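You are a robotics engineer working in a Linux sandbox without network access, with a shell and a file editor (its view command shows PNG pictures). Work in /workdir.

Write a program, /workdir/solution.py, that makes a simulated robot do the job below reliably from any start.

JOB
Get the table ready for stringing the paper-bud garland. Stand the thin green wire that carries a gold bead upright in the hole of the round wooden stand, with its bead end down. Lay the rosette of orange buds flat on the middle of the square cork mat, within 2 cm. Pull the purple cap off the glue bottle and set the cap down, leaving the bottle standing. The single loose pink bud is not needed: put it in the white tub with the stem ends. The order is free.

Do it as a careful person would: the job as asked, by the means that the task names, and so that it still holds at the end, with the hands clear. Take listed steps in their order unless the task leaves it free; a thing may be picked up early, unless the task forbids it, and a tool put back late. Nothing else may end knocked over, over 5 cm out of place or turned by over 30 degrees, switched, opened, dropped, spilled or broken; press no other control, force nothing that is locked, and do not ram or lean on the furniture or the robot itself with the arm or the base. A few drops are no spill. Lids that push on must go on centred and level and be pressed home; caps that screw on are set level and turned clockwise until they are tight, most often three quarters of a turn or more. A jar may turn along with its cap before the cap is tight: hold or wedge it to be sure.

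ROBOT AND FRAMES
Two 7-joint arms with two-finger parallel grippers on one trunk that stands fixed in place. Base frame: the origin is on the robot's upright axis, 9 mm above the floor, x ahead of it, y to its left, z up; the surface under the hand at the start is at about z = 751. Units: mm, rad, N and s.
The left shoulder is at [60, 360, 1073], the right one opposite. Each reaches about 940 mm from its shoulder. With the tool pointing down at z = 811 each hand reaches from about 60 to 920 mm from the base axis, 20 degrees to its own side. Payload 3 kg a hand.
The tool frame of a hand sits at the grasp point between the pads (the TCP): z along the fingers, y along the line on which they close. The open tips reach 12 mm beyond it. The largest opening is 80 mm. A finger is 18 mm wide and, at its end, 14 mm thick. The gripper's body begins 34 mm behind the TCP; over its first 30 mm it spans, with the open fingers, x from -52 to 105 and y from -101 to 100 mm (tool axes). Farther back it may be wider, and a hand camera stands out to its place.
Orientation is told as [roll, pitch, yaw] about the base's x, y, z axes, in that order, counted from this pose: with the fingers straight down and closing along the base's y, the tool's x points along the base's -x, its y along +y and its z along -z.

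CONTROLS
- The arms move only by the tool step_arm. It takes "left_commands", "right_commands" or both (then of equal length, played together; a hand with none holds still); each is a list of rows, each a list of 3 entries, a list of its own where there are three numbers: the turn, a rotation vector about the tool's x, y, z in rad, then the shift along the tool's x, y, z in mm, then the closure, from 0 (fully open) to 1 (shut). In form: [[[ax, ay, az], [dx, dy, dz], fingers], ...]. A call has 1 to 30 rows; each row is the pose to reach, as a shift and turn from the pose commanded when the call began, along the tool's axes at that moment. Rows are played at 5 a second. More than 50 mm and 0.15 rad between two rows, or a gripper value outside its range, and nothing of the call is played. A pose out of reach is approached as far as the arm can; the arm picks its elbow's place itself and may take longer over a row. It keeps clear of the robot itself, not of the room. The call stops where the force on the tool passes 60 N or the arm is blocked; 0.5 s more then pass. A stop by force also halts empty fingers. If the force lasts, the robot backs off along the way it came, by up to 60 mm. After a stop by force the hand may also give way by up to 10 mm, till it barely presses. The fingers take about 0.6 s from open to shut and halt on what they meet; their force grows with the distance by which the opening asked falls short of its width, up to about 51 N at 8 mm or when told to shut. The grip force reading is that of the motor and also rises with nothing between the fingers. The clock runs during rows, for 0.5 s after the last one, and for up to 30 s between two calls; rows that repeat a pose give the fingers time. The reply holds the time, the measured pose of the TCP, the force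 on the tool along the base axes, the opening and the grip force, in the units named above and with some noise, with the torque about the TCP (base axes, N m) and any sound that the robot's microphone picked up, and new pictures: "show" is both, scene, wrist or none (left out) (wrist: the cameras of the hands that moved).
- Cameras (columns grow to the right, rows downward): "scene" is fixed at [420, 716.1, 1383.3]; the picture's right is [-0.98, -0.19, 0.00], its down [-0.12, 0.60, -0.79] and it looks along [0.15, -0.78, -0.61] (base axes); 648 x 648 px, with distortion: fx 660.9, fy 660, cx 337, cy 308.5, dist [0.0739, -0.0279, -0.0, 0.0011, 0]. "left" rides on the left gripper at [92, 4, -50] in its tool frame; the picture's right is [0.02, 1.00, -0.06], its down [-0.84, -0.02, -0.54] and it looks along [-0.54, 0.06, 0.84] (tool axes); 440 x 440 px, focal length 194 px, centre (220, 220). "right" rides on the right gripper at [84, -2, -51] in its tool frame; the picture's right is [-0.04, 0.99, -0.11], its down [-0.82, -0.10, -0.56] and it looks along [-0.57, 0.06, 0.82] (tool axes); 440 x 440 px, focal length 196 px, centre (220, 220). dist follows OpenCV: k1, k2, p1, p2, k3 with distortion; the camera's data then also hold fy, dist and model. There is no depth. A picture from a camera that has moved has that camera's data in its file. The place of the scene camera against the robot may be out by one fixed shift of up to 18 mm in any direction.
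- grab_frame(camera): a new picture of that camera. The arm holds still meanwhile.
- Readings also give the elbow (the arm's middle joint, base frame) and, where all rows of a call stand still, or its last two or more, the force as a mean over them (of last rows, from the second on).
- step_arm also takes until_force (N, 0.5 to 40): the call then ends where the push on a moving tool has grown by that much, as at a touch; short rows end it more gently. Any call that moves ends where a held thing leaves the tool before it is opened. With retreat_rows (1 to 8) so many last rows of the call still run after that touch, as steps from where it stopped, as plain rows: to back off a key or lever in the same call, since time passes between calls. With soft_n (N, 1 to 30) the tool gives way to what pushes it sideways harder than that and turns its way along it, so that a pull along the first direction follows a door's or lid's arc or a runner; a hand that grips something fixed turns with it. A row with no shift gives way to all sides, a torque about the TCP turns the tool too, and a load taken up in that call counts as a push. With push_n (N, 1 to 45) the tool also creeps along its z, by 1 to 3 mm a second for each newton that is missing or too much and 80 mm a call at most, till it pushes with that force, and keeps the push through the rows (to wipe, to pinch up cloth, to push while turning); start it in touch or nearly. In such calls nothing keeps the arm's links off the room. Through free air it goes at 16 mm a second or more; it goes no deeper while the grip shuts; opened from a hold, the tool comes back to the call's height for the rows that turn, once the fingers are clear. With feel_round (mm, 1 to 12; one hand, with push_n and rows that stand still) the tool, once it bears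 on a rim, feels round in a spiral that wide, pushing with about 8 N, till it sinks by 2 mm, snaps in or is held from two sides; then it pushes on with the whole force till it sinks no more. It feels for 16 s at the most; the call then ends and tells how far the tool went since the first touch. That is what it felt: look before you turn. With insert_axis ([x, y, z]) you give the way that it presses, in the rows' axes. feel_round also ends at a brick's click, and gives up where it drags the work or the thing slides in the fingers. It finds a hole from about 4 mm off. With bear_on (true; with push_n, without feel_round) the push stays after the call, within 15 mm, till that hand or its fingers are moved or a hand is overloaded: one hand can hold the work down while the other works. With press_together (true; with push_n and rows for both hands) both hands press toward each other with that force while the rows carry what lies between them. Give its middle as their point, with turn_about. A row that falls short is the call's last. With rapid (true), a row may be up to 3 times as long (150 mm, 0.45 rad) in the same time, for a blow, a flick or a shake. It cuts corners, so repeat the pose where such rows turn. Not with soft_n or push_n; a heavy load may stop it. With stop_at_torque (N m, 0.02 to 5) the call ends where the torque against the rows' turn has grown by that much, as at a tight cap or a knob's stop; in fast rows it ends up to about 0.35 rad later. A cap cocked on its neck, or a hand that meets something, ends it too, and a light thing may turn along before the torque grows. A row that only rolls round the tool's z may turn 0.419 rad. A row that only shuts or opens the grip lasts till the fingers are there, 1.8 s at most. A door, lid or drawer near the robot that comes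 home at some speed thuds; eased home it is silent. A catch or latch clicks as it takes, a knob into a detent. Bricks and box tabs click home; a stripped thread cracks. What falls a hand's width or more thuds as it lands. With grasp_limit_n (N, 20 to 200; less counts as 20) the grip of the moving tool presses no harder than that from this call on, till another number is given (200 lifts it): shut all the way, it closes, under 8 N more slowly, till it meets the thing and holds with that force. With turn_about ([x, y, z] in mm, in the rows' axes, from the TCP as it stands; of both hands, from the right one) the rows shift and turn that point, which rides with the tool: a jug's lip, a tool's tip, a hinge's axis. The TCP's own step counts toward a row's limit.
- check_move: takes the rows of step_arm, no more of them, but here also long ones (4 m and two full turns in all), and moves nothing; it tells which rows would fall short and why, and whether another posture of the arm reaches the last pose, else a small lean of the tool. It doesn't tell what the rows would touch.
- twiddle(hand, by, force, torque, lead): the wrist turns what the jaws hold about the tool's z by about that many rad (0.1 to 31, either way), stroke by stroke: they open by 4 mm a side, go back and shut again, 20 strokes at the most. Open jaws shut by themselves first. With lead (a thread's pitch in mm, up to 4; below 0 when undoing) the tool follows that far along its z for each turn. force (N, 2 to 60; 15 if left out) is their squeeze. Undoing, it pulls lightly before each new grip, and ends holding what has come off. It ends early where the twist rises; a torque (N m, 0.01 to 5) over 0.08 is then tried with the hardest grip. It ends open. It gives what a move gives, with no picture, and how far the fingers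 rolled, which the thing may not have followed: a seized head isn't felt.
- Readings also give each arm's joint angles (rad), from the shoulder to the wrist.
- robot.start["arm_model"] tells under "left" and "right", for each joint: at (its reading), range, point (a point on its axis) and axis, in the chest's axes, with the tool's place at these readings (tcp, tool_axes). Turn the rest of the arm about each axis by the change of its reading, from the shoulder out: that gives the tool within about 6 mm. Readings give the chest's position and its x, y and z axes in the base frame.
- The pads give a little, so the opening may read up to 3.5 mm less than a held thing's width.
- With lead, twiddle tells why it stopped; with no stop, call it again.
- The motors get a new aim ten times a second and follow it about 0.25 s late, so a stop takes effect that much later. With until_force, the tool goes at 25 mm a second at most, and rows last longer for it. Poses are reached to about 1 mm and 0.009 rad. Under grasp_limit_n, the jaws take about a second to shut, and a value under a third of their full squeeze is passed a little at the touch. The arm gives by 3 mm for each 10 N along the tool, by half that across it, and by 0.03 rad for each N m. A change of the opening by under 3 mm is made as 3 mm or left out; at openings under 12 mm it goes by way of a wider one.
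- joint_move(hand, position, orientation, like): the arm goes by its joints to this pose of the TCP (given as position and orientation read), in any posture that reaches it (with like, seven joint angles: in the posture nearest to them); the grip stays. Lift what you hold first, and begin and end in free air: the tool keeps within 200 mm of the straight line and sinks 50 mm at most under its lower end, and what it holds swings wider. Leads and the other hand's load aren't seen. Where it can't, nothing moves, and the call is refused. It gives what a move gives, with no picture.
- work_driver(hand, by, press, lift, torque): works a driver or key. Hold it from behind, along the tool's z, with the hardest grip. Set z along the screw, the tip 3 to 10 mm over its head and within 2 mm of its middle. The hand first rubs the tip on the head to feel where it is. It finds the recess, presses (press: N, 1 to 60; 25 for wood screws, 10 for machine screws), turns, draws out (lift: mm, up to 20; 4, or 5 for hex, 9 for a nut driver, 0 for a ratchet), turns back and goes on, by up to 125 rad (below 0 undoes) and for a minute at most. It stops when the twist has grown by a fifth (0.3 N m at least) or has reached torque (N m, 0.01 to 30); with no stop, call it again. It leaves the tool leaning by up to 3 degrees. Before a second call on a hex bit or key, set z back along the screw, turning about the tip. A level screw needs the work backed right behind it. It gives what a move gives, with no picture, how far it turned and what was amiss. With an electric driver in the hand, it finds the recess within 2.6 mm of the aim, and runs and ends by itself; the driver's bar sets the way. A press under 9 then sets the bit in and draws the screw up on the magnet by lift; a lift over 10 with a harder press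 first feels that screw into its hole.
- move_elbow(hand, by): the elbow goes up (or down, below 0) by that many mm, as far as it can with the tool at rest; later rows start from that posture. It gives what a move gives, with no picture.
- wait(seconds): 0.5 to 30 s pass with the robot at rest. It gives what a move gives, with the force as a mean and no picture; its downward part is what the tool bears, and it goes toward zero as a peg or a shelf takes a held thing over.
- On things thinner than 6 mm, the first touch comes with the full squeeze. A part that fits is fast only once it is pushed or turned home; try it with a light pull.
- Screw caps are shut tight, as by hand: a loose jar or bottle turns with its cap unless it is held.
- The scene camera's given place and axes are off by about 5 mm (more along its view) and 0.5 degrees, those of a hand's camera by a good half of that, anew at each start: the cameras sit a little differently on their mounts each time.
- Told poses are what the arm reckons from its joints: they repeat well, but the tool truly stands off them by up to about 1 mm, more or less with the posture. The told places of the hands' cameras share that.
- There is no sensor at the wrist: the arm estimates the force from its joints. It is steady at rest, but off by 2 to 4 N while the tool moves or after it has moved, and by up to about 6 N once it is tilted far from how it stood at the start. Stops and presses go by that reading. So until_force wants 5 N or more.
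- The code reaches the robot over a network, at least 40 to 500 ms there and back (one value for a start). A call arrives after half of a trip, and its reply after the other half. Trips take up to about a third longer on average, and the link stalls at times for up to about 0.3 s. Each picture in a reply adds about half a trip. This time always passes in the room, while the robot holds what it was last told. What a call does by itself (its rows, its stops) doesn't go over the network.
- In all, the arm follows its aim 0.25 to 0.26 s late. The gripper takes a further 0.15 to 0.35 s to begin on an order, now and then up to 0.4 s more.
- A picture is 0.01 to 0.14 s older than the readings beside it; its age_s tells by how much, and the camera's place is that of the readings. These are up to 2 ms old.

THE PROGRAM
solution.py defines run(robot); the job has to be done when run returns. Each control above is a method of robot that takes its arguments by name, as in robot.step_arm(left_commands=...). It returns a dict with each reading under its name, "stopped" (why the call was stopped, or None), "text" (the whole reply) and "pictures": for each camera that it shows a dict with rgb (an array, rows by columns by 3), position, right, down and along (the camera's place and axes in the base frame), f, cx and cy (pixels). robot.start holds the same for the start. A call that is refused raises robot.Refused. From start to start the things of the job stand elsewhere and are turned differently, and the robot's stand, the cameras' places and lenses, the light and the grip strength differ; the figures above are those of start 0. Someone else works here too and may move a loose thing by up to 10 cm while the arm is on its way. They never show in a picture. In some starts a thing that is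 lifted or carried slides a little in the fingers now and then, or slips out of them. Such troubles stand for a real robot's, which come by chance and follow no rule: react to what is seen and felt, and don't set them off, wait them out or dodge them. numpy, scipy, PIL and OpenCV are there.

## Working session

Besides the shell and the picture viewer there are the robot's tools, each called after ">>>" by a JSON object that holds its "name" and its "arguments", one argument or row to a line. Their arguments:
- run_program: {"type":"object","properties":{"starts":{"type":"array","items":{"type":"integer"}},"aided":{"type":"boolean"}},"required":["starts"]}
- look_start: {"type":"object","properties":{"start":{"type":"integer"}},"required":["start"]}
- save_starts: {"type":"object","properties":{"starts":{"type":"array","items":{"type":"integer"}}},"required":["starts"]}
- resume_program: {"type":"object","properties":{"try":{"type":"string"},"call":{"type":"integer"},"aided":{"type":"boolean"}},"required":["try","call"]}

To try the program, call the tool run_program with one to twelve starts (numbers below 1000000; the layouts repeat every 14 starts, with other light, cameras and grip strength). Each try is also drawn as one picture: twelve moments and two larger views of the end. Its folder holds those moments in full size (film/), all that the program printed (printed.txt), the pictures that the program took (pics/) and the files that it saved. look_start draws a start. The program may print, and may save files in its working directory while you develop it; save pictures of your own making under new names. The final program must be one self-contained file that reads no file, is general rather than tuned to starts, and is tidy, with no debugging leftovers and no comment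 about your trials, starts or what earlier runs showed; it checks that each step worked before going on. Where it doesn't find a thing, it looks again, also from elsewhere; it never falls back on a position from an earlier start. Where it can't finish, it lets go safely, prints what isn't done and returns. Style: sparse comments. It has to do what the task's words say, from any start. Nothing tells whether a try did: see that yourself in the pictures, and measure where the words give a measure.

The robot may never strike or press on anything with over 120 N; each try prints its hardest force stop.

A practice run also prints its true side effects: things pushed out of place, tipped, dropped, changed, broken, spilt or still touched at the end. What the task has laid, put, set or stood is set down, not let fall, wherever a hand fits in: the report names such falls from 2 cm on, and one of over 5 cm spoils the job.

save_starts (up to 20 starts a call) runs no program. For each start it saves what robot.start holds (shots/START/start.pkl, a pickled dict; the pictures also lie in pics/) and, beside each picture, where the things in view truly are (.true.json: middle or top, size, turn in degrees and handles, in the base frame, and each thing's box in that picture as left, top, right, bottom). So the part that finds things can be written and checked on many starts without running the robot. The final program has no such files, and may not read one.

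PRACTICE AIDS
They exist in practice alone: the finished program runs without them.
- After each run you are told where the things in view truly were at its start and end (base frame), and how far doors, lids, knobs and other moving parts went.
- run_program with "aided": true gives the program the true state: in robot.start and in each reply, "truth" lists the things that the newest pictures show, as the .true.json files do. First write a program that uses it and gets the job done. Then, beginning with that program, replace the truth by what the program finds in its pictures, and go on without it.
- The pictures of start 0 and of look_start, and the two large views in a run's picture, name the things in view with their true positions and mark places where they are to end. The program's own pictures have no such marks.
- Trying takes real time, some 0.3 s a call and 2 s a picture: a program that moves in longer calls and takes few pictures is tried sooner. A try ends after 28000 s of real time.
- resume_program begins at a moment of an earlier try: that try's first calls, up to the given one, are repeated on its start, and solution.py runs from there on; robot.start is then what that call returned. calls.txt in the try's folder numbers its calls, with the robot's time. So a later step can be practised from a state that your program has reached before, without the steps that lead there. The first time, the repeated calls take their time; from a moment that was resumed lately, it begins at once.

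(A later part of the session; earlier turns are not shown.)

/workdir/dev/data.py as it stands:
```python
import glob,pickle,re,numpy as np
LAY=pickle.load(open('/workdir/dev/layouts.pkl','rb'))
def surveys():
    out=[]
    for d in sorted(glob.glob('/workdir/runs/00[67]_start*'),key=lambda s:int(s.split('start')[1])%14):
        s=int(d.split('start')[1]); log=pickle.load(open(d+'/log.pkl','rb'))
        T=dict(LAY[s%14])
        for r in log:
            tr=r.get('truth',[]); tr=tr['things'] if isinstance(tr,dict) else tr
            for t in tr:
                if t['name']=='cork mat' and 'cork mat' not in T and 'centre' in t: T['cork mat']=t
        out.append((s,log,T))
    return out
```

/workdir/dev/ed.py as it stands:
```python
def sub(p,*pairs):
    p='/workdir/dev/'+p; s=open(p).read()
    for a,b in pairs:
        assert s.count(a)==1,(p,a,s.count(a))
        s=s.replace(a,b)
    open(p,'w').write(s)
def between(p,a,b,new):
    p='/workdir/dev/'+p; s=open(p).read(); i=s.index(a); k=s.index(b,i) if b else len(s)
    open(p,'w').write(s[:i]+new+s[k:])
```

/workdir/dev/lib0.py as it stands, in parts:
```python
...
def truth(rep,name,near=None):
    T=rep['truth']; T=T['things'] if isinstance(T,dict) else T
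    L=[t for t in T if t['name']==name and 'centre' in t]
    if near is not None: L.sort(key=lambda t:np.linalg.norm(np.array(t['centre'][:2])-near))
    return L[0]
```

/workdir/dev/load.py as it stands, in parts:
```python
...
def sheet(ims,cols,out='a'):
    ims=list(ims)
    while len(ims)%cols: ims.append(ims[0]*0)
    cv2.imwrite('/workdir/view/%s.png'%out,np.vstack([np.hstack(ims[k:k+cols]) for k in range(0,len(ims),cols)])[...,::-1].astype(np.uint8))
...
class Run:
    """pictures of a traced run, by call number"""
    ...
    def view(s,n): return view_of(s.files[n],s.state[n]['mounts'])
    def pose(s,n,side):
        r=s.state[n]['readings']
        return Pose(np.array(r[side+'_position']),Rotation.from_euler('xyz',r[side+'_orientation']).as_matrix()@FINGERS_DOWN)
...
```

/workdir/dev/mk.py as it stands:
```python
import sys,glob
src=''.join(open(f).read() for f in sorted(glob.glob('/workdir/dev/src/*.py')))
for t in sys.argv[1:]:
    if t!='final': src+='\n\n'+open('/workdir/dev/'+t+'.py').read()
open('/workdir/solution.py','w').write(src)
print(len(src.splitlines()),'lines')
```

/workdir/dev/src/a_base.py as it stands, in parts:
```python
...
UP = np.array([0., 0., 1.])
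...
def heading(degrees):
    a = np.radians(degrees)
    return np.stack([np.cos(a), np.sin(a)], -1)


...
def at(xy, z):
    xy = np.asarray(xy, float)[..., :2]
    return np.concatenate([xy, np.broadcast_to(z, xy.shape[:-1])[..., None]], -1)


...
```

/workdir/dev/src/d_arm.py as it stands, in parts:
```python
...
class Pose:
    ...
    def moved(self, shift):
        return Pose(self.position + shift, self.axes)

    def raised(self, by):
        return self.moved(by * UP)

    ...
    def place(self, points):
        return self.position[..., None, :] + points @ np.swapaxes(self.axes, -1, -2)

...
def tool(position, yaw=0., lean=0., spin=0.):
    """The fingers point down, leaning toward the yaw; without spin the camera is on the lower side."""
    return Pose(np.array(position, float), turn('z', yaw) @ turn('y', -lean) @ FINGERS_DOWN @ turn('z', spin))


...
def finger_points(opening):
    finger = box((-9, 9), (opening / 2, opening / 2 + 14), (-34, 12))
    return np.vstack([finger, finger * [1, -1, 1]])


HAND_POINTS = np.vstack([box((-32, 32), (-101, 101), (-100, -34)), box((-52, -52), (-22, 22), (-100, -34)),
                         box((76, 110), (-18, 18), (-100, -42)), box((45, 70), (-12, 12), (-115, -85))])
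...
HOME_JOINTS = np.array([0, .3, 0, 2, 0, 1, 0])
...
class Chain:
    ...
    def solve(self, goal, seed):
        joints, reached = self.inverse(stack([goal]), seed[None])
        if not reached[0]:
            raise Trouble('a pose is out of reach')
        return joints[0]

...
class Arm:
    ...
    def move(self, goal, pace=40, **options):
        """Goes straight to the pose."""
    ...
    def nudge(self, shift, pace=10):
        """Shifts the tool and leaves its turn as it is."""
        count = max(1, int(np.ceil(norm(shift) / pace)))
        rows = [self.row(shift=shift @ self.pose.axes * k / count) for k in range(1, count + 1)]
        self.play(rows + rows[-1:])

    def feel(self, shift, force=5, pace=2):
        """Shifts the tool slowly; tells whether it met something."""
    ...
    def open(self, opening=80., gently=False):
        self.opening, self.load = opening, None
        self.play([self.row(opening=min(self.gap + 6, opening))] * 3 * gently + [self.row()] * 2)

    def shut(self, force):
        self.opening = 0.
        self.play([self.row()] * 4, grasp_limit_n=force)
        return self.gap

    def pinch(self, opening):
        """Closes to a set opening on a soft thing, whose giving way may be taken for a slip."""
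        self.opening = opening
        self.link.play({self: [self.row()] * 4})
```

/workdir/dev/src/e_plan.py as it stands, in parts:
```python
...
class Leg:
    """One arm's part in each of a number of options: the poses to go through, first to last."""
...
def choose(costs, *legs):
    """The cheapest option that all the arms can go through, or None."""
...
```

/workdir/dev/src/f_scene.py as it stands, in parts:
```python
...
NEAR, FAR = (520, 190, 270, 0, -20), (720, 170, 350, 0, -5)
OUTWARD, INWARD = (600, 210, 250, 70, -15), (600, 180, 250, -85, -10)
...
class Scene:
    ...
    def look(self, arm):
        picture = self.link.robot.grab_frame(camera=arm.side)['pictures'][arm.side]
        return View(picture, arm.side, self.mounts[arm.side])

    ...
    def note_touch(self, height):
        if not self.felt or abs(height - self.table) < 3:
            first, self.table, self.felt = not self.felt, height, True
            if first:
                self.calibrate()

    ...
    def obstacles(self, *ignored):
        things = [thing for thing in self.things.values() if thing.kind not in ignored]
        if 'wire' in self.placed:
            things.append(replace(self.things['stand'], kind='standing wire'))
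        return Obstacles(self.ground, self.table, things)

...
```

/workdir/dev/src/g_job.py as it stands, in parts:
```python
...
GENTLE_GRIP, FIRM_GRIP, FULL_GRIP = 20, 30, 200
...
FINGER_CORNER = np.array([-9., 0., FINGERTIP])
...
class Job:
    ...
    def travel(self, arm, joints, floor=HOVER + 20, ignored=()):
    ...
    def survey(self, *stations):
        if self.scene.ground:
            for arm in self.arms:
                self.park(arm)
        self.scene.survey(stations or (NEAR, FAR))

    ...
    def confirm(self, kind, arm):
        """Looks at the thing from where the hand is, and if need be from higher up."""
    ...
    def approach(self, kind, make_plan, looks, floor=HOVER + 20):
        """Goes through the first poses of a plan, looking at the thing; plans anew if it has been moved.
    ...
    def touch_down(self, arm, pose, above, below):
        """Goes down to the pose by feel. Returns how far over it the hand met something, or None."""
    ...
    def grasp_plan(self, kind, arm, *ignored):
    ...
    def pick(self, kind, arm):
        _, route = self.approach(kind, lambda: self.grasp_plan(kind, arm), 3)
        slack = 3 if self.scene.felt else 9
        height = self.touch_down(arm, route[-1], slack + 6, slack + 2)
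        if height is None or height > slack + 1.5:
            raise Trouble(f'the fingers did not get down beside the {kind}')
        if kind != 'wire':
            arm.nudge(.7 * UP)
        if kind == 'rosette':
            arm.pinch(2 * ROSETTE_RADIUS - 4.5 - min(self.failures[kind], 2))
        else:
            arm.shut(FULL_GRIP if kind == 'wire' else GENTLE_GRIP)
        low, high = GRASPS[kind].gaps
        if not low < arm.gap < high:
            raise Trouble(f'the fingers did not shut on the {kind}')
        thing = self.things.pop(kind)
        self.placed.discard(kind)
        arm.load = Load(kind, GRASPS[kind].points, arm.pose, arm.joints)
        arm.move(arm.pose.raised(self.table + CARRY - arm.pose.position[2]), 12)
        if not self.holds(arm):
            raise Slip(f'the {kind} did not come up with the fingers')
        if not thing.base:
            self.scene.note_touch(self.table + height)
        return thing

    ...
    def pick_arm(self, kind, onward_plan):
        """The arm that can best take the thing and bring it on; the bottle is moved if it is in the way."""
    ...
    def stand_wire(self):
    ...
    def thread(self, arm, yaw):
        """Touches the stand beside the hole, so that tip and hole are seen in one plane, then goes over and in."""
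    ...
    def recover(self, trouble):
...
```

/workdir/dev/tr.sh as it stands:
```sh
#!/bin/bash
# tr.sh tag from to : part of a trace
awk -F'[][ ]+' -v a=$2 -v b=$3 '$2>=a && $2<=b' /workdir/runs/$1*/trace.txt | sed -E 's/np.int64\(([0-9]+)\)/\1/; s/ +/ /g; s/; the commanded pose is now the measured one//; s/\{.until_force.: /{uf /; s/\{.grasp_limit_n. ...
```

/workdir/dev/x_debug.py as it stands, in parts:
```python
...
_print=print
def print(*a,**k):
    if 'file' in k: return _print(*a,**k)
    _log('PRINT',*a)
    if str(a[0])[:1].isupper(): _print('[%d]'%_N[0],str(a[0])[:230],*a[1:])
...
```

>>> {"name": "run_program", "arguments": {
  "starts": [5,9],
  "aided": true
}}

```text
start 5: the program ran to its end; ended at 212 s after 128 calls; force stops 0; side effects: none; picture: runs/019_start5/film.png
truly, at the start (base frame, mm): garland wire middle [403.0, 131.0, 772.0], turned -84.0 degrees; wire stand middle [585.0, -78.0, 782.0], turned -19.0 degrees; bud rosette middle [356.0, 35.0, 772.0], turned 160.0 degrees; cork mat top [617.0, 85.0, 774.0], turned -73.0 degrees; glue bottle middle [493.0, -19.0, 830.0], turned -78.0 degrees; dyed paper bud middle [522.0, 290.0, 770.0], turned -30.0 degrees; white tub middle [649.0, 270.0, 784.0], turned -87.0 degrees; glue cap middle [493.0, -19.0, 884.0], turned -78.0 degrees; awl middle [550.0, -246.0, 775.0], turned -88.0 degrees; desk fan vanes middle [948.0, -179.0, 959.0], turned to 0.0 degrees (shut 0.0, open 180.0); bud rosette middle [798.0, -141.0, 776.0], turned -67.0 degrees; bud rosette middle [791.0, -75.0, 776.0], turned -84.0 degrees; steel tray middle [824.0, -105.0, 775.0], turned -84.0 degrees; bud rosette middle [850.0, -70.0, 776.0], turned -50.0 degrees; cork mat middle [617.0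, 85.0, 771.0], turned -70.0 degrees; desk fan speed dial middle [940.0, -174.0, 815.0], turned to 0.0 degrees (shut 0.0, open 120.0)
truly, at the end (base frame, mm): garland wire middle [393.0, 110.0, 772.0], turned 88.0 degrees; wire stand middle [585.0, -78.0, 782.0], turned -19.0 degrees; bud rosette middle [356.0, 35.0, 772.0], turned 160.0 degrees; cork mat top [617.0, 85.0, 774.0], turned -73.0 degrees; glue bottle middle [493.0, -19.0, 830.0], turned -78.0 degrees; dyed paper bud middle [522.0, 290.0, 770.0], turned -30.0 degrees; white tub middle [649.0, 270.0, 784.0], turned -87.0 degrees; glue cap middle [493.0, -19.0, 884.0], turned -78.0 degrees; cork mat middle [617.0, 85.0, 771.0], turned -70.0 degrees; white card disc middle [688.0, 192.0, 769.0], turned -84.0 degrees; white card disc middle [692.0, 208.0, 768.0], turned -84.0 degrees; white card disc middle [700.0, 198.0, 769.0], turned -84.0 degrees; printed card disc middle [711.0, 164.0, 768.0], turned -114.0 degrees; awl middle [550.0, -246.0, 775.0], turned -88.0 degrees; white card disc middle [726.0, 203.0, 768.0], turned -111.0 degrees; long-stemmed paper bud middle [711.0, 435.0, 775.0], turned 11.0 degrees
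truly, parts that move: desk fan vanes turns from 0 (shut) to 180 (open) degrees: 0 at the start, 0 to 0 on the way, 0 at the end; desk fan speed dial turns from 0 (shut) to 120 (open) degrees: 0 at the start, 0 to 0 on the way, 0 at the end; thread drawer slides from 0 (shut) to 300 (open) mm: 36.1 at the start, 36.1 to 36.1 on the way, 36.1 at the end
0/200 dz 0.0 2.9 gap 0.0 up 4 tilt 93
0/40 dz 0.0 0.1 gap 0.7 up 24 tilt 93
-1/200 dz 0.0 2.5 gap 0.0 up 4 tilt 93
1/40 dz 1.2 1.2 gap 0.0 up 24 tilt 93
0/200 dz 0.0 1.5 gap 0.0 up 4 tilt 93
0/40 dz 0.0 0.0 gap 0.0 up 24 tilt 93
-1/40 dz 0.0 0.0 gap 0.5 up 23 tilt 93
1.5/40 dz 1.2 1.2 gap 0.2 up 25 tilt 93

start 9: the program crashed; ended at 98 s after 59 calls; force stops 1, the hardest at 60 N; side effects: garland wire is still touched; picture: runs/019_start9/film.png
truly, at the start (base frame, mm): garland wire middle [455.0, 17.0, 764.0], turned -107.0 degrees; wire stand middle [604.0, -267.0, 774.0], turned -1.0 degrees; bud rosette middle [420.0, -132.0, 764.0], turned -96.0 degrees; cork mat top [630.0, -95.0, 766.0], turned -99.0 degrees; glue bottle middle [520.0, -74.0, 822.0], turned 98.0 degrees; dyed paper bud middle [553.0, 314.0, 763.0], turned 89.0 degrees; white tub middle [675.0, 89.0, 776.0], turned -70.0 degrees; glue cap middle [520.0, -74.0, 876.0], turned 98.0 degrees; awl middle [562.0, -418.0, 767.0], turned -95.0 degrees; desk fan vanes middle [916.0, -408.0, 951.0], turned to 0.0 degrees (shut 0.0, open 180.0); bud rosette middle [782.0, -274.0, 768.0], turned -95.0 degrees; bud rosette middle [777.0, -340.0, 768.0], turned -78.0 degrees; cork mat middle [630.0, -95.0, 763.0], turned -96.0 degrees; steel tray middle [809.0, -310.0, 767.0], turned -95.0 degrees; medium-stemmed paper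 bud middle [751.0, 236.0, 768.0], turned 54.0 degrees; bud rosette middle [842.0, -281.0, 768.0], turned -61.0 degrees
truly, at the end (base frame, mm): garland wire middle [427.0, 1.0, 764.0], turned 77.0 degrees; wire stand middle [604.0, -267.0, 774.0], turned -1.0 degrees; bud rosette middle [420.0, -132.0, 764.0], turned -96.0 degrees; cork mat top [630.0, -95.0, 766.0], turned -99.0 degrees; glue bottle middle [520.0, -74.0, 822.0], turned 98.0 degrees; dyed paper bud middle [553.0, 314.0, 763.0], turned 89.0 degrees; white tub middle [675.0, 89.0, 776.0], turned -70.0 degrees; glue cap middle [520.0, -74.0, 876.0], turned 98.0 degrees; cork mat middle [630.0, -95.0, 763.0], turned -96.0 degrees; printed card disc middle [716.0, 3.0, 760.0], turned -95.0 degrees; white card disc middle [723.0, 6.0, 761.0], turned -56.0 degrees; white card disc middle [743.0, 23.0, 760.0], turned -95.0 degrees; white card disc middle [750.0, 12.0, 761.0], turned -95.0 degrees; white card disc middle [752.0, -17.0, 760.0], turned -99.0 degrees; printed card disc middle [778.0, 26.0, 760.0], turned -136.0 degrees; printed card disc middle [784.0, -35.0, 760.0], turned -86.0 degrees
truly, parts that move: desk fan vanes turns from 0 (shut) to 180 (open) degrees: 0 at the start, 0 to 0 on the way, 0 at the end
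Traceback (most recent call last):
  File "solution.py", line 1590, in run
    try: j.do()
         ~~~~^^
  File "solution.py", line 1607, in _do
    z1=arm.pose.position[2]; arm.shut(force); z2=arm.pose.position[2]; p=arm.pose
                             ~~~~~~~~^^^^^^^
  File "solution.py", line 686, in shut
    self.play([self.row()] * 4, grasp_limit_n=force)
    ~~~~~~~~~^^^^^^^^^^^^^^^^^^^^^^^^^^^^^^^^^^^^^^^
  File "solution.py", line 638, in play
    raise kind(f'the {self.side} hand {stopped.split(";")[0]}')
<run_path>.Trouble: the right hand stopped in row 1 (right hand): the force on the tool passed its limit at 60 N (the readings are from after the stop)
```

```bash
cd /workdir && dev/tr.sh 019_start9 18 60 150 | grep -v "pic\|_plan" | sed -E 's/ q \[[^]]*\]//'
```

```text
18 r 4 [424.4 27.5 826. ] gap 24.1 0.1 F [-0.4 -0.7 1.6] 
19 < locate wire ([493.0, 4.9], 343.0, 0, 1.0) (0.0s)
20 r 4 [422.4 26.4 788.9] gap 24.1 0.1 F [0. 0.7 1.7] 
21 r 11 {uf 5} [422.1 26.4 775.3] gap 24.1 0.1 F [ 0.2 -0.2 1.9] TOUCH
21 < touch_down right -1.1 (4.0s)
22 r 4 {gl 200} [423.7 26.1 777.3] gap 0.0 41.6 F [ 1. -0.5 5.4] 
22 truth wire [455.0, 17.0, 764.0] -99.0 93 
23 r 3 [422.6 26.1 795.3] gap 0.0 41.2 F [ 0.1 -0.4 0.1] 
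23 truth wire [453.0, 17.0, 764.0] -99.0 93 
25 r 4 [423.6 26.5 778.7] gap 0.0 41.7 F [-0.3 -0.3 0.5] 
26 r 2 [423.6 26.6 778.7] gap 23.9 0.1 F [-0.3 -0.7 1. ] 
27 r 5 [424.6 25.8 907.3] gap 23.9 0.1 F [ 0.1 0. -0.1] 
28 r 3 [422.8 25.8 913.8] gap 23.9 0.1 F [-0.4 0.9 0.9] 
29 r 2 [422.4 26.8 912.4] gap 23.9 0.0 F [-1.2 0.7 0.9] 
30 < locate wire ([494.6, 10.3], 351.5, 0, 1.0) (0.0s)
31 r 4 [422.1 21.6 825.7] gap 23.9 0.1 F [-0.6 2.3 1.8] 
32 < locate wire None (0.0s)
33 r 5 [422.7 21.7 950.7] gap 23.9 0.0 F [0.2 1.7 0.8] 
34 < locate wire ([494.7, 10.3], 351.5, 0, 1.0) (0.0s)
35 r 5 [421.2 20.6 824.9] gap 23.9 0.0 F [-1.3 0.4 1.3] 
36 r 4 [422.5 21. 787. ] gap 23.9 0.0 F [-1.4 0.6 1.4] 
37 r 10 {uf 5} [422.1 21.3 775.5] gap 23.9 0.1 F [-1.1 1.1 1.6] TOUCH
37 < touch_down right 0.2 (3.1s)
38 r 4 {gl 40} [422.2 21.2 775.4] gap 0.0 30.5 F [-1.2 1.2 1.7] 
38 truth wire [439.0, 17.0, 764.0] -97.0 93 
39 r 3 [422.3 21.6 795.4] gap 0.0 30.9 F [ 0.6 -0.4 -0.6] 
39 truth wire [432.0, 18.0, 764.0] -97.0 93 
41 r 5 [422.3 21.5 779.1] gap 0.0 31.1 F [-0.9 -1. 6.3] 
42 r 2 [422.1 21.7 779.5] gap 23.9 0.1 F [-0.4 -0.9 1.5] 
42 truth wire [429.0, 5.0, 764.0] 75.0 93 
43 r 5 [422.6 20.4 903.3] gap 23.9 0.0 F [-0.6 0.5 1.2] 
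43 truth wire [429.0, 3.0, 764.0] 75.0 93 
44 r 3 [421.5 21.4 913.3] gap 23.9 0.1 F [ 1. -0.1 1.6] 
45 r 2 [421.8 21.3 913.1] gap 23.9 0.0 F [1. 0. 1.4] 
46 < locate wire ([468.2, -9.5], 343.0, 0, 1.0) (0.0s)
47 r 4 [398.8 12. 914.2] gap 23.9 0.0 F [0. 0.3 1.2] 
48 r 2 [397.3 11.8 913. ] gap 23.9 0.0 F [-0.5 -0.2 0.9] 
49 < locate wire ([468.4, -9.7], 343.0, 0, 1.0) (0.0s)
50 r 4 [398.1 12.1 825.6] gap 23.9 0.1 F [-0.2 -0.6 1.4] 
51 < locate wire None (0.0s)
52 r 5 [398.4 11.8 950.6] gap 23.9 0.0 F [0.4 0.9 1.6] 
53 < locate wire ([468.3, -9.6], 343.0, 0, 1.0) (0.0s)
54 r 5 [398.3 12.1 824.9] gap 23.9 0.0 F [ 0.1 -0.3 0.8] 
55 r 4 [397.7 11.8 788.1] gap 23.9 0.1 F [-0.2 -0.5 2.1] 
56 r 11 {uf 5} [397.8 12.5 775.3] gap 23.9 0.1 F [ 0.1 -0.3 1.4] TOUCH
56 < touch_down right -0.2 (3.2s)
57 r 2 [397.8 12.2 775.3] gap 23.9 0.1 F [ 0.2 -0.3 3.8] 
58 r 4 {gl 200} [398.5 12.8 777.3] gap 0.0 44.1 F [ 1.5 -1.8 4.9] stopped in row 1 (right hand): the force on the t
58 truth wire [427.0, 1.0, 764.0] 77.0 93 
58 table 760.3079875413727 {'left': array([ 1.4, 0.1, -1.5, 0. , 0. , -0. ]), 'right': array([ 3.1, 0.5, 2.4, -0. , 0. , -0. ])}
```

```bash
cd /workdir && cat > dev/x_wire.py <<'E'
def _do(self):
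    global WIRE_HOLD
    self.survey(NEAR, OUTWARD, FAR, INWARD)
    arm=self.pick_arm('wire', lambda arm,*i: self.grasp_plan('wire',arm,*i))
    R=self.link.robot
    out=[]
    for n,(hold,lift,force) in enumerate([(74,0,20),(74,1,20),(55,0,20),(55,0,40),(74,0,.4),(74,0,20)]):
      try:
        WIRE_HOLD=hold
        _, route = self.approach('wire', lambda: self.grasp_plan('wire', arm), 1)
        h=self.touch_down(arm, route[-1], 10, 8); z=arm.pose.position[2]
        self.scene.note_touch(self.table+h)
        if lift: arm.nudge(lift*UP)
        t0=R.truth['wire']
        z1=arm.pose.position[2]; arm.shut(force) if force>5 else arm.pinch(force); z2=arm.pose.position[2]; p=arm.pose
        arm.move(p.raised(20),10); self.scene.look(arm); t=R.truth['wire']
        out.append('%s/%s/%s dz %.1f %.1f gap %.1f %.0f moved %s tilt %s'%(hold,lift,force,z1-z,z2-z,arm.gap,arm.squeeze,np.subtract(t[0],t0[0]),t[2]))
        arm.move(p.raised(1.5),6); arm.open(24); arm.move(p.raised(130))
      except Trouble as e:
        out.append(str(e)[:90]); self.recover(e)
    _print(*out,sep='\n')
    WIRE_HOLD=74
    self.stand_wire()
Job.do=_do
E
cat > /tmp/e.py <<'E'
import sys; sys.path.insert(0,'/workdir/dev')
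from ed import *
sub('src/g_job.py',("arm.shut(FULL_GRIP if kind == 'wire' else GENTLE_GRIP)","arm.shut(GENTLE_GRIP)"))
E
python /tmp/e.py; python dev/mk.py x_debug x_wire
cat > /tmp/t.py <<'E'
import sys; sys.path.insert(0,'/workdir/dev')
from load import *
R=Run('019_start9'); R5=Run('019_start5')
print(list(R.files),list(R5.files))
sheet([R.view(n).rgb for n in (19,32,51)]+[R.view(n).rgb for n in (40,)]+[R5.view(n).rgb for n in list(R5.files)[-2:]],3)
E
python /tmp/t.py
```

```text
1618 lines
[2, 3, 5, 6, 8, 9, 11, 12, 17, 19, 24, 30, 32, 34, 40, 46, 49, 51, 53] [2, 3, 5, 6, 8, 9, 11, 12, 17, 19, 25, 31, 33, 38, 44, 46, 53, 59, 62, 64, 70, 76, 78, 83, 89, 91, 96, 102, 104, 110, 116, 118, 124]
```

View /workdir/view/a.png

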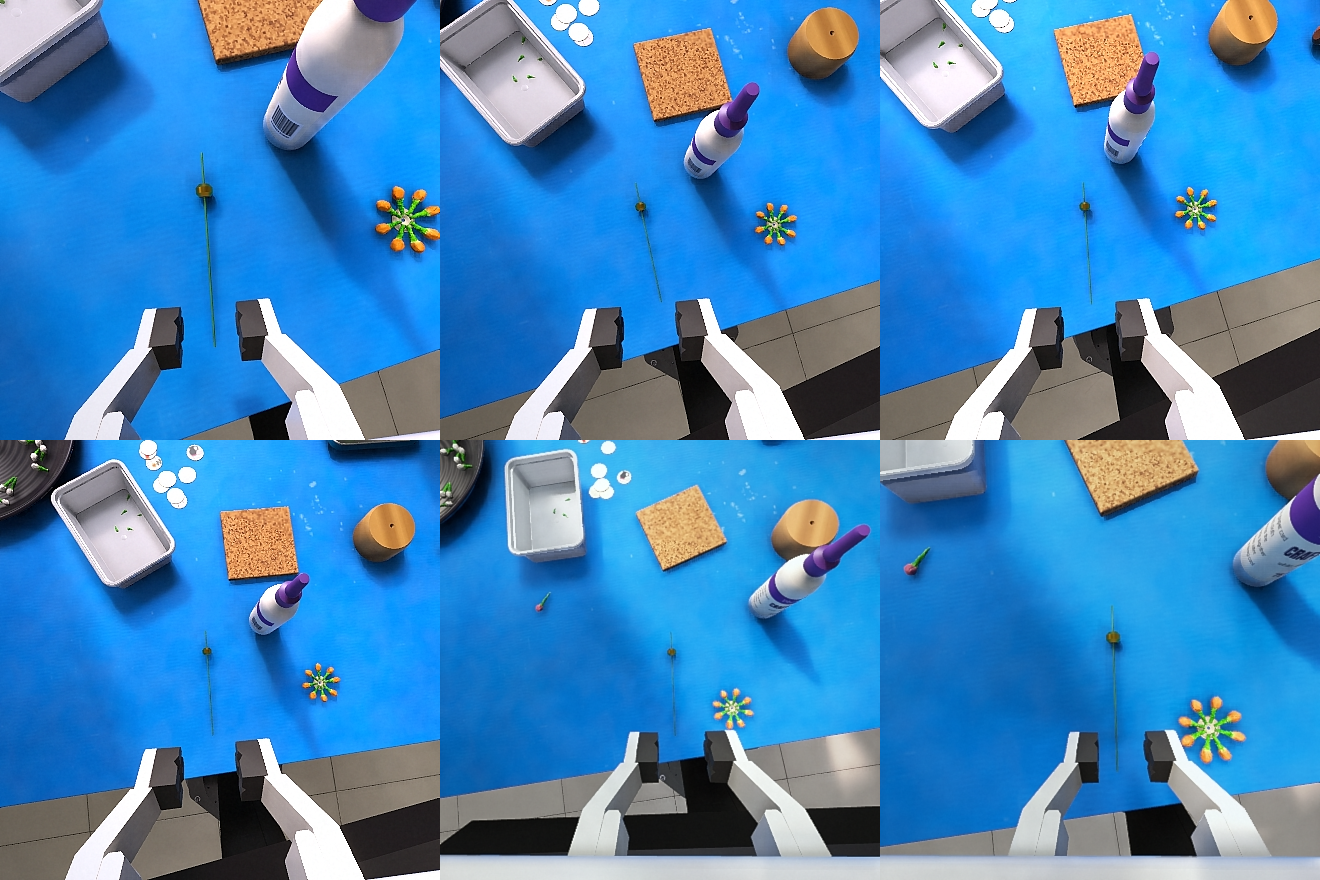

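>>> {"name": "run_program", "arguments": {
  "starts": [5,9],
  "aided": true
}}

```text
start 5: the program ran to its end; ended at 216 s after 115 calls; force stops 1, the hardest at 112 N; side effects: none; picture: runs/020_start5/film.png
truly, at the start (base frame, mm): garland wire middle [403.0, 131.0, 772.0], turned -84.0 degrees; wire stand middle [585.0, -78.0, 782.0], turned -19.0 degrees; bud rosette middle [356.0, 35.0, 772.0], turned 160.0 degrees; cork mat top [617.0, 85.0, 774.0], turned -73.0 degrees; glue bottle middle [493.0, -19.0, 830.0], turned -78.0 degrees; dyed paper bud middle [522.0, 290.0, 770.0], turned -30.0 degrees; white tub middle [649.0, 270.0, 784.0], turned -87.0 degrees; glue cap middle [493.0, -19.0, 884.0], turned -78.0 degrees; awl middle [550.0, -246.0, 775.0], turned -88.0 degrees; desk fan vanes middle [948.0, -179.0, 959.0], turned to 0.0 degrees (shut 0.0, open 180.0); bud rosette middle [798.0, -141.0, 776.0], turned -67.0 degrees; bud rosette middle [791.0, -75.0, 776.0], turned -84.0 degrees; steel tray middle [824.0, -105.0, 775.0], turned -84.0 degrees; bud rosette middle [850.0, -70.0, 776.0], turned -50.0 degrees; cork mat middle [617.0, 85.0, 771.0], turned -70.0 degrees; desk fan speed dial middle [940.0, -174.0, 815.0], turned to 0.0 degrees (shut 0.0, open 120.0)
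truly, at the end (base frame, mm): garland wire middle [586.0, -78.0, 842.0], turned 148.0 degrees; wire stand middle [585.0, -78.0, 782.0], turned -19.0 degrees; bud rosette middle [361.0, -21.0, 772.0], turned 160.0 degrees; cork mat top [617.0, 85.0, 774.0], turned -73.0 degrees; glue bottle middle [493.0, -19.0, 830.0], turned -78.0 degrees; dyed paper bud middle [522.0, 290.0, 770.0], turned -30.0 degrees; white tub middle [649.0, 270.0, 784.0], turned -87.0 degrees; glue cap middle [493.0, -19.0, 884.0], turned -78.0 degrees; awl middle [550.0, -246.0, 775.0], turned -88.0 degrees; bud rosette middle [791.0, -75.0, 776.0], turned -84.0 degrees; bud rosette middle [798.0, -141.0, 776.0], turned -67.0 degrees; cork mat middle [617.0, 85.0, 771.0], turned -70.0 degrees; steel tray middle [824.0, -105.0, 775.0], turned -84.0 degrees; bud rosette middle [850.0, -70.0, 776.0], turned -50.0 degrees; printed card disc middle [711.0, 164.0, 768.0], turned -114.0 degrees; desk fan speed dial middle [940.0, -174.0, 815.0], turned to 0.0 degrees (shut 0.0, open 120.0)
truly, parts that move: desk fan vanes turns from 0 (shut) to 180 (open) degrees: 0 at the start, 0 to 0 on the way, 0 at the end; desk fan speed dial turns from 0 (shut) to 120 (open) degrees: 0 at the start, 0 to 0 on the way, 0 at the end; thread drawer slides from 0 (shut) to 300 (open) mm: 36.1 at the start, 36.1 to 36.1 on the way, 36.1 at the end
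74/0/20 dz 0.0 3.0 gap 0.0 46 moved [-5. -5.  0.] tilt 93
74/1/20 dz 1.0 0.9 gap 0.7 5 moved [ 0.  0. 20.] tilt 93
55/0/20 dz 0.0 0.0 gap 0.5 8 moved [ 0.  0. 20.] tilt 93
55/0/40 dz 0.0 0.7 gap 0.0 23 moved [-36.   0.   0.] tilt 93
74/0/0.4 dz 0.0 -0.1 gap 0.2 14 moved [-1. -1. 20.] tilt 93
the right hand stopped in row 2 (right hand): the force on the tool passed its limit at 11

start 9: the program crashed; ended at 222 s after 119 calls; force stops 2, the hardest at 60 N; side effects: none; picture: runs/020_start9/film.png
truly, at the start (base frame, mm): garland wire middle [455.0, 17.0, 764.0], turned -107.0 degrees; wire stand middle [604.0, -267.0, 774.0], turned -1.0 degrees; bud rosette middle [420.0, -132.0, 764.0], turned -96.0 degrees; cork mat top [630.0, -95.0, 766.0], turned -99.0 degrees; glue bottle middle [520.0, -74.0, 822.0], turned 98.0 degrees; dyed paper bud middle [553.0, 314.0, 763.0], turned 89.0 degrees; white tub middle [675.0, 89.0, 776.0], turned -70.0 degrees; glue cap middle [520.0, -74.0, 876.0], turned 98.0 degrees; awl middle [562.0, -418.0, 767.0], turned -95.0 degrees; desk fan vanes middle [916.0, -408.0, 951.0], turned to 0.0 degrees (shut 0.0, open 180.0); bud rosette middle [782.0, -274.0, 768.0], turned -95.0 degrees; bud rosette middle [777.0, -340.0, 768.0], turned -78.0 degrees; cork mat middle [630.0, -95.0, 763.0], turned -96.0 degrees; steel tray middle [809.0, -310.0, 767.0], turned -95.0 degrees; medium-stemmed paper bud middle [751.0, 236.0, 768.0], turned 54.0 degrees; bud rosette middle [842.0, -281.0, 768.0], turned -61.0 degrees
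truly, at the end (base frame, mm): garland wire middle [583.0, -321.0, 782.0], turned 51.0 degrees; wire stand middle [604.0, -267.0, 774.0], turned -1.0 degrees; bud rosette middle [420.0, -132.0, 764.0], turned -96.0 degrees; cork mat top [630.0, -95.0, 766.0], turned -99.0 degrees; glue bottle middle [519.0, 140.0, 822.0], turned 97.0 degrees; dyed paper bud middle [553.0, 314.0, 763.0], turned 89.0 degrees; white tub middle [675.0, 89.0, 776.0], turned -70.0 degrees; awl middle [562.0, -418.0, 767.0], turned -95.0 degrees; cork mat middle [630.0, -95.0, 763.0], turned -96.0 degrees; bud rosette middle [782.0, -274.0, 768.0], turned -95.0 degrees; bud rosette middle [777.0, -340.0, 768.0], turned -78.0 degrees; steel tray middle [809.0, -310.0, 767.0], turned -95.0 degrees; bud rosette middle [842.0, -281.0, 768.0], turned -61.0 degrees; white card disc middle [752.0, -17.0, 760.0], turned -99.0 degrees; printed card disc middle [716.0, 3.0, 760.0], turned -95.0 degrees; printed card disc middle [784.0, -35.0, 760.0], turned -86.0 degrees
truly, parts that move: desk fan vanes turns from 0 (shut) to 180 (open) degrees: 0 at the start, 0 to 0 on the way, 0 at the end
74/0/20 dz 0.0 0.4 gap 0.0 44 moved [-10. -11.   0.] tilt 93
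74/1/20 dz 1.1 2.3 gap 0.0 43 moved [-2. -1.  0.] tilt 93
55/0/20 dz 0.0 0.9 gap 0.0 44 moved [ 0. 31.  0.] tilt 93
the right hand stopped in row 1 (right hand): the force on the tool passed its limit at 60
74/0/0.4 dz 0.0 2.1 gap 0.0 18 moved [-10.   7.   0.] tilt 93
the wire is out of reach
Traceback (most recent call last):
  File "solution.py", line 1590, in run
    try: j.do()
         ~~~~^^
  File "solution.py", line 1617, in _do
    self.stand_wire()
    ~~~~~~~~~~~~~~~^^
  File "solution.py", line 1579, in g
    r=f(self,*a,**k)
  File "solution.py", line 1438, in stand_wire
    self.thread(arm, bearing(route[0].axes[:, 2]))
    ~~~~~~~~~~~^^^^^^^^^^^^^^^^^^^^^^^^^^^^^^^^^^^
  File "solution.py", line 1461, in thread
    raise Trouble('the tip and the hole are not both to be seen')
<run_path>.Trouble: the tip and the hole are not both to be seen
```

```bash
cd /workdir
cat > dev/x_wire.py <<'E'
TRIALS=[(0,0,0,1,20),(0,35,180,1,20),(18,0,180,1,20),(18,0,180,1,20),(18,0,180,1,200),(18,35,180,1,20),(18,35,180,1,20),(45,0,180,1,20),(74,0,180,.0,1.2),(74,0,180,1,20),(74,35,180,1,1.2),(74,35,180,1,1.6)]
def _do(self):
    self.survey(NEAR, OUTWARD, FAR, INWARD)
    arm=self.pick_arm('wire', lambda arm,*i: self.grasp_plan('wire',arm,*i))
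    R=self.link.robot
    out=[]
    _, route = self.approach('wire', lambda: self.grasp_plan('wire', arm), 1)
    for n,(hold,lean,spin,lift,force) in enumerate(TRIALS):
      try:
        w=self.confirm('wire',arm)
        pose = tool(at(w.xy - hold * heading(w.yaw), self.table), w.yaw, lean, 180)
        pose=pose.moved(-pose.axes @ (FINGER_CORNER*[lean>0,1,1]))
        arm.move(pose.raised(40))
        h=self.touch_down(arm, pose, 7, 8); z=arm.pose.position[2]
        self.scene.note_touch(self.table+h)
        if lift: arm.nudge(lift*UP)
        t0=R.truth['wire']
        z1=arm.pose.position[2]; arm.shut(force) if force>5 else arm.pinch(force); z2=arm.pose.position[2]; p=arm.pose
        arm.move(p.raised(20),10); self.scene.look(arm); t=R.truth['wire']
        out.append('%s z %.1f dz %.1f %.1f gap %.1f %.0f moved %s tilt %s'%((hold,lean,lift,force),z-self.table,z1-z,z2-z,arm.gap,arm.squeeze,np.subtract(t[0],t0[0]),t[2]))
        arm.move(p.raised(1.5),6); arm.open(24); arm.move(p.raised(90))
      except Trouble as e:
        out.append(str(e)[:95]); self.recover(e)
    _print(*out,sep='\n')
Job.do=_do
E
python dev/mk.py x_debug x_wire; dev/tr.sh 020_start5 92 120 150 | grep -v "pic\|_plan" | sed -E 's/ q \[[^]]*\]//';  dev/tr.sh 020_start9 104 120 150 | grep -v "pic\|_plan" | sed -E 's/ q \[[^]]*\]//'
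```

```text
1619 lines
92 r 4 [325.6 99.9 832.1] gap 23.9 0.1 F [ 1.1 -1.3 1.2] 
93 < locate wire ([397.4, 83.6], 348.0, 0, 1.0) (0.0s)
94 r 2 [325.4 98.6 800.4] gap 23.9 0.2 F [ 0.8 -0.2 0.9] 
95 < locate wire ([398.5, 83.0], 348.0, 0, 1.0) (0.0s)
96 r 2 [326.9 98.8 792. ] gap 23.9 0.0 F [1. 0.3 1.8] 
97 r 7 {uf 5} [326.7 99. 783.1] gap 23.9 0.0 F [0.8 0.2 2.3] TOUCH
97 < touch_down right -0.0 (3.2s)
98 r 4 {gl 20} [326.7 98.9 783.1] gap 0.7 5.0 F [0.7 0.4 2.1] 
98 truth wire [357.0, 92.0, 772.0] -99.0 93 
99 r 5 [326.3 98.5 830.1] gap 0.7 5.2 F [-0.5 0.1 1.3] 
99 truth wire [356.0, 92.0, 819.0] -99.0 93 inhand [18.5 0.1 26.6]
100 < holds right 1.0 (1.1s)
101 r 14 [409.7 -26.3 937.2] gap 0.7 5.2 F [ 0.3 -0.4 0.4] 
101 truth wire [419.0, -43.0, 911.0] -157.0 58 inhand [18.3 -0. 26.8]
102 r 14 [ 550.3 -123.6 930. ] gap 0.7 5.2 F [-1.5 -3.7 3.4] 
102 truth wire [547.0, -111.0, 900.0] 147.0 0 inhand [18.3 0.2 27.1]
103 r 2 [ 550.1 -123.6 929.9] gap 0.7 5.4 F [-2. -3.3 3.1] 
104 < locate stand ([584.6, -77.7], 0.0, 0, 1.0) (0.1s)
105 r 4 [573.7 -92.8 919.7] gap 0.7 5.5 F [-3.1 -3.3 1. ] 
105 truth wire [571.0, -80.0, 890.0] 148.0 0 inhand [18.1 -0.3 26.9]
106 r 20 {uf 5} [574.4 -93. 895.9] gap 0.7 5.2 F [-2.5 -4. 2.4] TOUCH
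106 truth wire [571.0, -81.0, 866.0] 147.0 0 inhand [18.6 0.6 26.5]
107 < locate stand ([584.2, -77.5], 0.0, 0, 0.95) (0.1s)
107 PRINT tip [77.4 1.6 64.4] [77. 0. 63.4] [570.1 -80.6 796.1] [585.3 -78.1 796.1] [584.2 -77.5]
108 r 2 [574.4 -93. 900.6] gap 0.7 6.2 F [-2.8 -3.9 1. ] 
108 truth wire [571.0, -81.0, 870.0] 147.0 0 inhand [19.2 0.6 26.9]
109 r 5 [589.1 -90.2 901.3] gap 0.7 5.2 F [-2.5 -4.1 1.4] 
109 truth wire [586.0, -78.0, 871.0] 147.0 0 inhand [18.9 0.3 26.8]
110 r 16 {uf 5} [589.5 -90.2 872.4] gap 0.7 4.6 F [-1.6 -3.3 1.8] TOUCH
110 truth wire [587.0, -78.0, 843.0] 147.0 0 inhand [18.3 -0.3 26.2]
110 PRINT depth 23.5
112 r 5 [589.2 -90.5 872.4] gap 24.6 0.0 F [-1.7 -3. 1.3] 
112 truth wire [586.0, -78.0, 842.0] 148.0 0 
113 r 4 [ 598. -127.9 896.7] gap 24.6 0.1 F [-2.7 -3.3 2.1] 
114 r 2 [ 598. -127.6 918.3] gap 24.6 0.0 F [-2.4 -3.4 1.2] 
115 table 768.1079875413727 {'left': array([-0.2, 1.6, 0.3, -0. , 0. , 0. ]), 'right': array([ 0.3, -0.3, -2.4, -0. , -0. , 0. ])}
104 l 4 [405.3 -12.7 825.6] gap 23.9 0.1 F [-0.1 -0.7 -0.4] 
105 < locate wire ([453.6, 42.0], 48.0, 0, 1.0) (0.0s)
106 l 2 [404.1 -12.6 791.8] gap 23.9 0.0 F [ 0.1 -1.7 -2.9] 
107 < locate wire ([453.2, 41.8], 48.0, 0, 1.0) (0.0s)
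108 l 2 [404.5 -12.9 783.9] gap 23.9 0.0 F [-0.3 -1. -0.2] 
109 l 7 {uf 5} [404.1 -12.9 775. ] gap 23.9 0.1 F [-2.1 -1.9 -1.6] TOUCH
109 < touch_down left -0.2 (3.1s)
110 l 4 {gl 20} [404.2 -12.8 775. ] gap 0.8 3.5 F [-1.6 -1.5 -2.5] 
110 truth wire [425.0, 11.0, 764.0] 120.0 93 
111 l 5 [403.7 -13.4 822.1] gap 0.8 4.1 F [-0.4 0.9 1.7] 
111 truth wire [425.0, 11.0, 811.0] 121.0 93 inhand [20.3 -0.7 27.6]
112 truth wire [425.0, 11.0, 811.0] 120.0 93 
112 < holds left 1.0 (1.2s)
113 l 11 [ 447.9 -175.6 878.6] gap 0.8 3.7 F [-2.8 -2.1 -1.9] 
113 truth wire [450.0, -165.0, 847.0] -122.0 40 inhand [19.8 -0.3 26.9]
114 l 10 [ 627.8 -213. 921. ] gap 0.8 3.8 F [-2.4 -3. -2.8] 
114 truth wire [633.0, -224.0, 890.0] -73.0 1 inhand [19.6 0.1 26.9]
115 l 2 [ 628.5 -213.7 920.8] gap 0.8 3.4 F [-0.8 -2.3 -3.6] 
115 truth wire [634.0, -225.0, 890.0] -73.0 0 inhand [19.3 -0.1 27.1]
116 < locate stand ([604.9, -267.0], 0.0, 0, 1.0) (0.0s)
117 l 4 [ 611.9 -249.7 912.4] gap 0.8 4.0 F [ 0.3 -2.2 -4. ] 
117 truth wire [617.0, -261.0, 881.0] -73.0 0 inhand [19.9 -0.4 27.3]
118 l 20 {uf 5} [ 612.1 -249.4 888.8] gap 0.0 43.6 F [-1.3 -1.6 -3. ] TOUCH
118 truth wire [595.0, -293.0, 808.0] -57.0 72 inhand [ 51.4 -34.8 69.8]
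119 truth wire [583.0, -321.0, 783.0] 50.0 106 
119 < locate stand ([604.7, -267.6], 0.0, 0, 0.93) (0.0s)
119 table 760.0079875413727 {'left': array([ 1.5, 0.1, -1.5, 0. , 0. , -0. ]), 'right': array([ 3.2, 0.7, 2.4, -0. , 0. , -0. ])}
```

>>> {"name": "run_program", "arguments": {
  "starts": [9],
  "aided": true
}}

```text
start 9: the program ran to its end; ended at 129 s after 85 calls; force stops 0; side effects: garland wire is still touched; picture: runs/021_start9/film.png
truly, at the start (base frame, mm): garland wire middle [455.0, 17.0, 764.0], turned -107.0 degrees; wire stand middle [604.0, -267.0, 774.0], turned -1.0 degrees; bud rosette middle [420.0, -132.0, 764.0], turned -96.0 degrees; cork mat top [630.0, -95.0, 766.0], turned -99.0 degrees; glue bottle middle [520.0, -74.0, 822.0], turned 98.0 degrees; dyed paper bud middle [553.0, 314.0, 763.0], turned 89.0 degrees; white tub middle [675.0, 89.0, 776.0], turned -70.0 degrees; glue cap middle [520.0, -74.0, 876.0], turned 98.0 degrees; awl middle [562.0, -418.0, 767.0], turned -95.0 degrees; desk fan vanes middle [916.0, -408.0, 951.0], turned to 0.0 degrees (shut 0.0, open 180.0); bud rosette middle [782.0, -274.0, 768.0], turned -95.0 degrees; bud rosette middle [777.0, -340.0, 768.0], turned -78.0 degrees; cork mat middle [630.0, -95.0, 763.0], turned -96.0 degrees; steel tray middle [809.0, -310.0, 767.0], turned -95.0 degrees; medium-stemmed paper bud middle [751.0, 236.0, 768.0], turned 54.0 degrees; bud rosette middle [842.0, -281.0, 768.0], turned -61.0 degrees
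truly, at the end (base frame, mm): garland wire middle [448.0, -3.0, 1220.0], turned -106.0 degrees; wire stand middle [604.0, -267.0, 774.0], turned -1.0 degrees; bud rosette middle [420.0, -132.0, 764.0], turned -96.0 degrees; cork mat top [630.0, -95.0, 766.0], turned -99.0 degrees; glue bottle middle [520.0, -74.0, 822.0], turned 98.0 degrees; dyed paper bud middle [553.0, 314.0, 763.0], turned 89.0 degrees; white tub middle [675.0, 89.0, 776.0], turned -70.0 degrees; glue cap middle [520.0, -74.0, 876.0], turned 98.0 degrees; steel dish middle [680.0, 451.0, 773.0], turned -95.0 degrees
truly, parts that move: desk fan vanes turns from 0 (shut) to 180 (open) degrees: 0 at the start, 0 to 0 on the way, 0 at the end
(0, 0, 1, 20) z 12.0 dz 1.3 1.1 gap 11.3 25 moved [-1.  0. 20.] tilt 93
(0, 35, 1, 20) z 15.0 dz 0.8 0.7 gap 11.8 18 moved [-1.  1. 20.] tilt 93
(18, 0, 1, 20) z 12.0 dz 1.3 1.2 gap 0.4 10 moved [ 0.  0. 20.] tilt 93
(18, 0, 1, 20) z 12.0 dz 1.1 0.5 gap 0.0 44 moved [-5. -6. 19.] tilt 92
the wire is not where it was
the wire is not where it was
the wire is not where it was
the wire is not where it was
the wire is not where it was
the wire is not where it was
the wire is not where it was
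the wire is not where it was
```

```bash
cd /workdir
cat > dev/x_geo.py <<'E'
def _do(self):
    self.survey(NEAR, FAR)
    arm=self.arms[0]; R=self.link.robot
    xy=(470,170)
    arm.opening=12
    p=tool(at(xy,self.table+12),0)
    self.travel(arm,arm.chain.solve(p.raised(100),HOME_JOINTS))
    h=self.touch_down(arm,p,10,10); self.scene.note_touch(self.table+h)
    for lean,spin,yaw in ((30,0,0),(40,0,0),(55,0,0),(55,180,-85),(65,180,-85),(75,180,-85),(85,180,-85)):
        p=tool(at(xy,self.table),yaw,lean,spin)
        arm.move(arm.pose.raised(60))
        plan=choose([0],Leg(arm,[[p.raised(140),p.raised(90)]],self.scene.obstacles(),12))
        self.travel(arm,plan.starts[0],120)
        low=-(p.place(np.vstack([HAND_POINTS,finger_points(12)]))[:,2].min()-self.table)
        arm.move(p.raised(low+12))
        t=arm.feel(-45*UP)
        _print(lean,spin,'model %.1f'%low,t,'z %.1f'%(arm.pose.position[2]-self.table))
        if lean in(55,85): R.grab_frame(camera='scene'); _pickle.dump((arm.side,arm.joints),open('q%d_%d.pkl'%(lean,spin),'wb'))
    arm.move(arm.pose.raised(60))
Job.do=_do
E
python dev/mk.py x_debug x_geo; ls runs/019_start9/pics | grep scene
```

```text
1614 lines
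000_scene.json
000_scene.png
028_scene.json
028_scene.png
```

>>> {"name": "run_program", "arguments": {
  "starts": [9],
  "aided": true
}}

```text
start 9: the program crashed; ended at 36 s after 18 calls; force stops 0; side effects: none; picture: runs/022_start9/film.png
truly, at the start (base frame, mm): garland wire middle [455.0, 17.0, 764.0], turned -107.0 degrees; wire stand middle [604.0, -267.0, 774.0], turned -1.0 degrees; bud rosette middle [420.0, -132.0, 764.0], turned -96.0 degrees; cork mat top [630.0, -95.0, 766.0], turned -99.0 degrees; glue bottle middle [520.0, -74.0, 822.0], turned 98.0 degrees; dyed paper bud middle [553.0, 314.0, 763.0], turned 89.0 degrees; white tub middle [675.0, 89.0, 776.0], turned -70.0 degrees; glue cap middle [520.0, -74.0, 876.0], turned 98.0 degrees; awl middle [562.0, -418.0, 767.0], turned -95.0 degrees; desk fan vanes middle [916.0, -408.0, 951.0], turned to 0.0 degrees (shut 0.0, open 180.0); bud rosette middle [782.0, -274.0, 768.0], turned -95.0 degrees; bud rosette middle [777.0, -340.0, 768.0], turned -78.0 degrees; cork mat middle [630.0, -95.0, 763.0], turned -96.0 degrees; steel tray middle [809.0, -310.0, 767.0], turned -95.0 degrees; medium-stemmed paper bud middle [751.0, 236.0, 768.0], turned 54.0 degrees; bud rosette middle [842.0, -281.0, 768.0], turned -61.0 degrees
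truly, at the end (base frame, mm): garland wire middle [455.0, 17.0, 764.0], turned -107.0 degrees; wire stand middle [604.0, -267.0, 774.0], turned -1.0 degrees; bud rosette middle [420.0, -132.0, 764.0], turned -96.0 degrees; cork mat top [630.0, -95.0, 766.0], turned -99.0 degrees; glue bottle middle [520.0, -74.0, 822.0], turned 98.0 degrees; dyed paper bud middle [553.0, 314.0, 763.0], turned 89.0 degrees; white tub middle [675.0, 89.0, 776.0], turned -70.0 degrees; glue cap middle [520.0, -74.0, 876.0], turned 98.0 degrees; medium-stemmed paper bud middle [751.0, 236.0, 768.0], turned 54.0 degrees; long-stemmed paper bud middle [769.0, 217.0, 767.0], turned -20.0 degrees; printed card disc middle [716.0, 3.0, 760.0], turned -95.0 degrees; white card disc middle [723.0, 6.0, 761.0], turned -56.0 degrees; medium-stemmed paper bud middle [773.0, 224.0, 768.0], turned -40.0 degrees; cork mat middle [630.0, -95.0, 763.0], turned -96.0 degrees; white card disc middle [743.0, 23.0, 760.0], turned -95.0 degrees; short-stemmed paper bud middle [787.0, 178.0, 768.0], turned -114.0 degrees
truly, parts that move: desk fan vanes turns from 0 (shut) to 180 (open) degrees: 0 at the start, 0 to 0 on the way, 0 at the end
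30 0 model 18.6 True z 15.1
Traceback (most recent call last):
  File "solution.py", line 1590, in run
    try: j.do()
         ~~~~^^
  File "solution.py", line 1609, in _do
    arm.move(p.raised(low+12))
    ~~~~~~~~^^^^^^^^^^^^^^^^^^
  File "solution.py", line 651, in move
    raise Trouble(f'the {self.side} hand fell short of a pose')
<run_path>.Trouble: the left hand fell short of a pose
```

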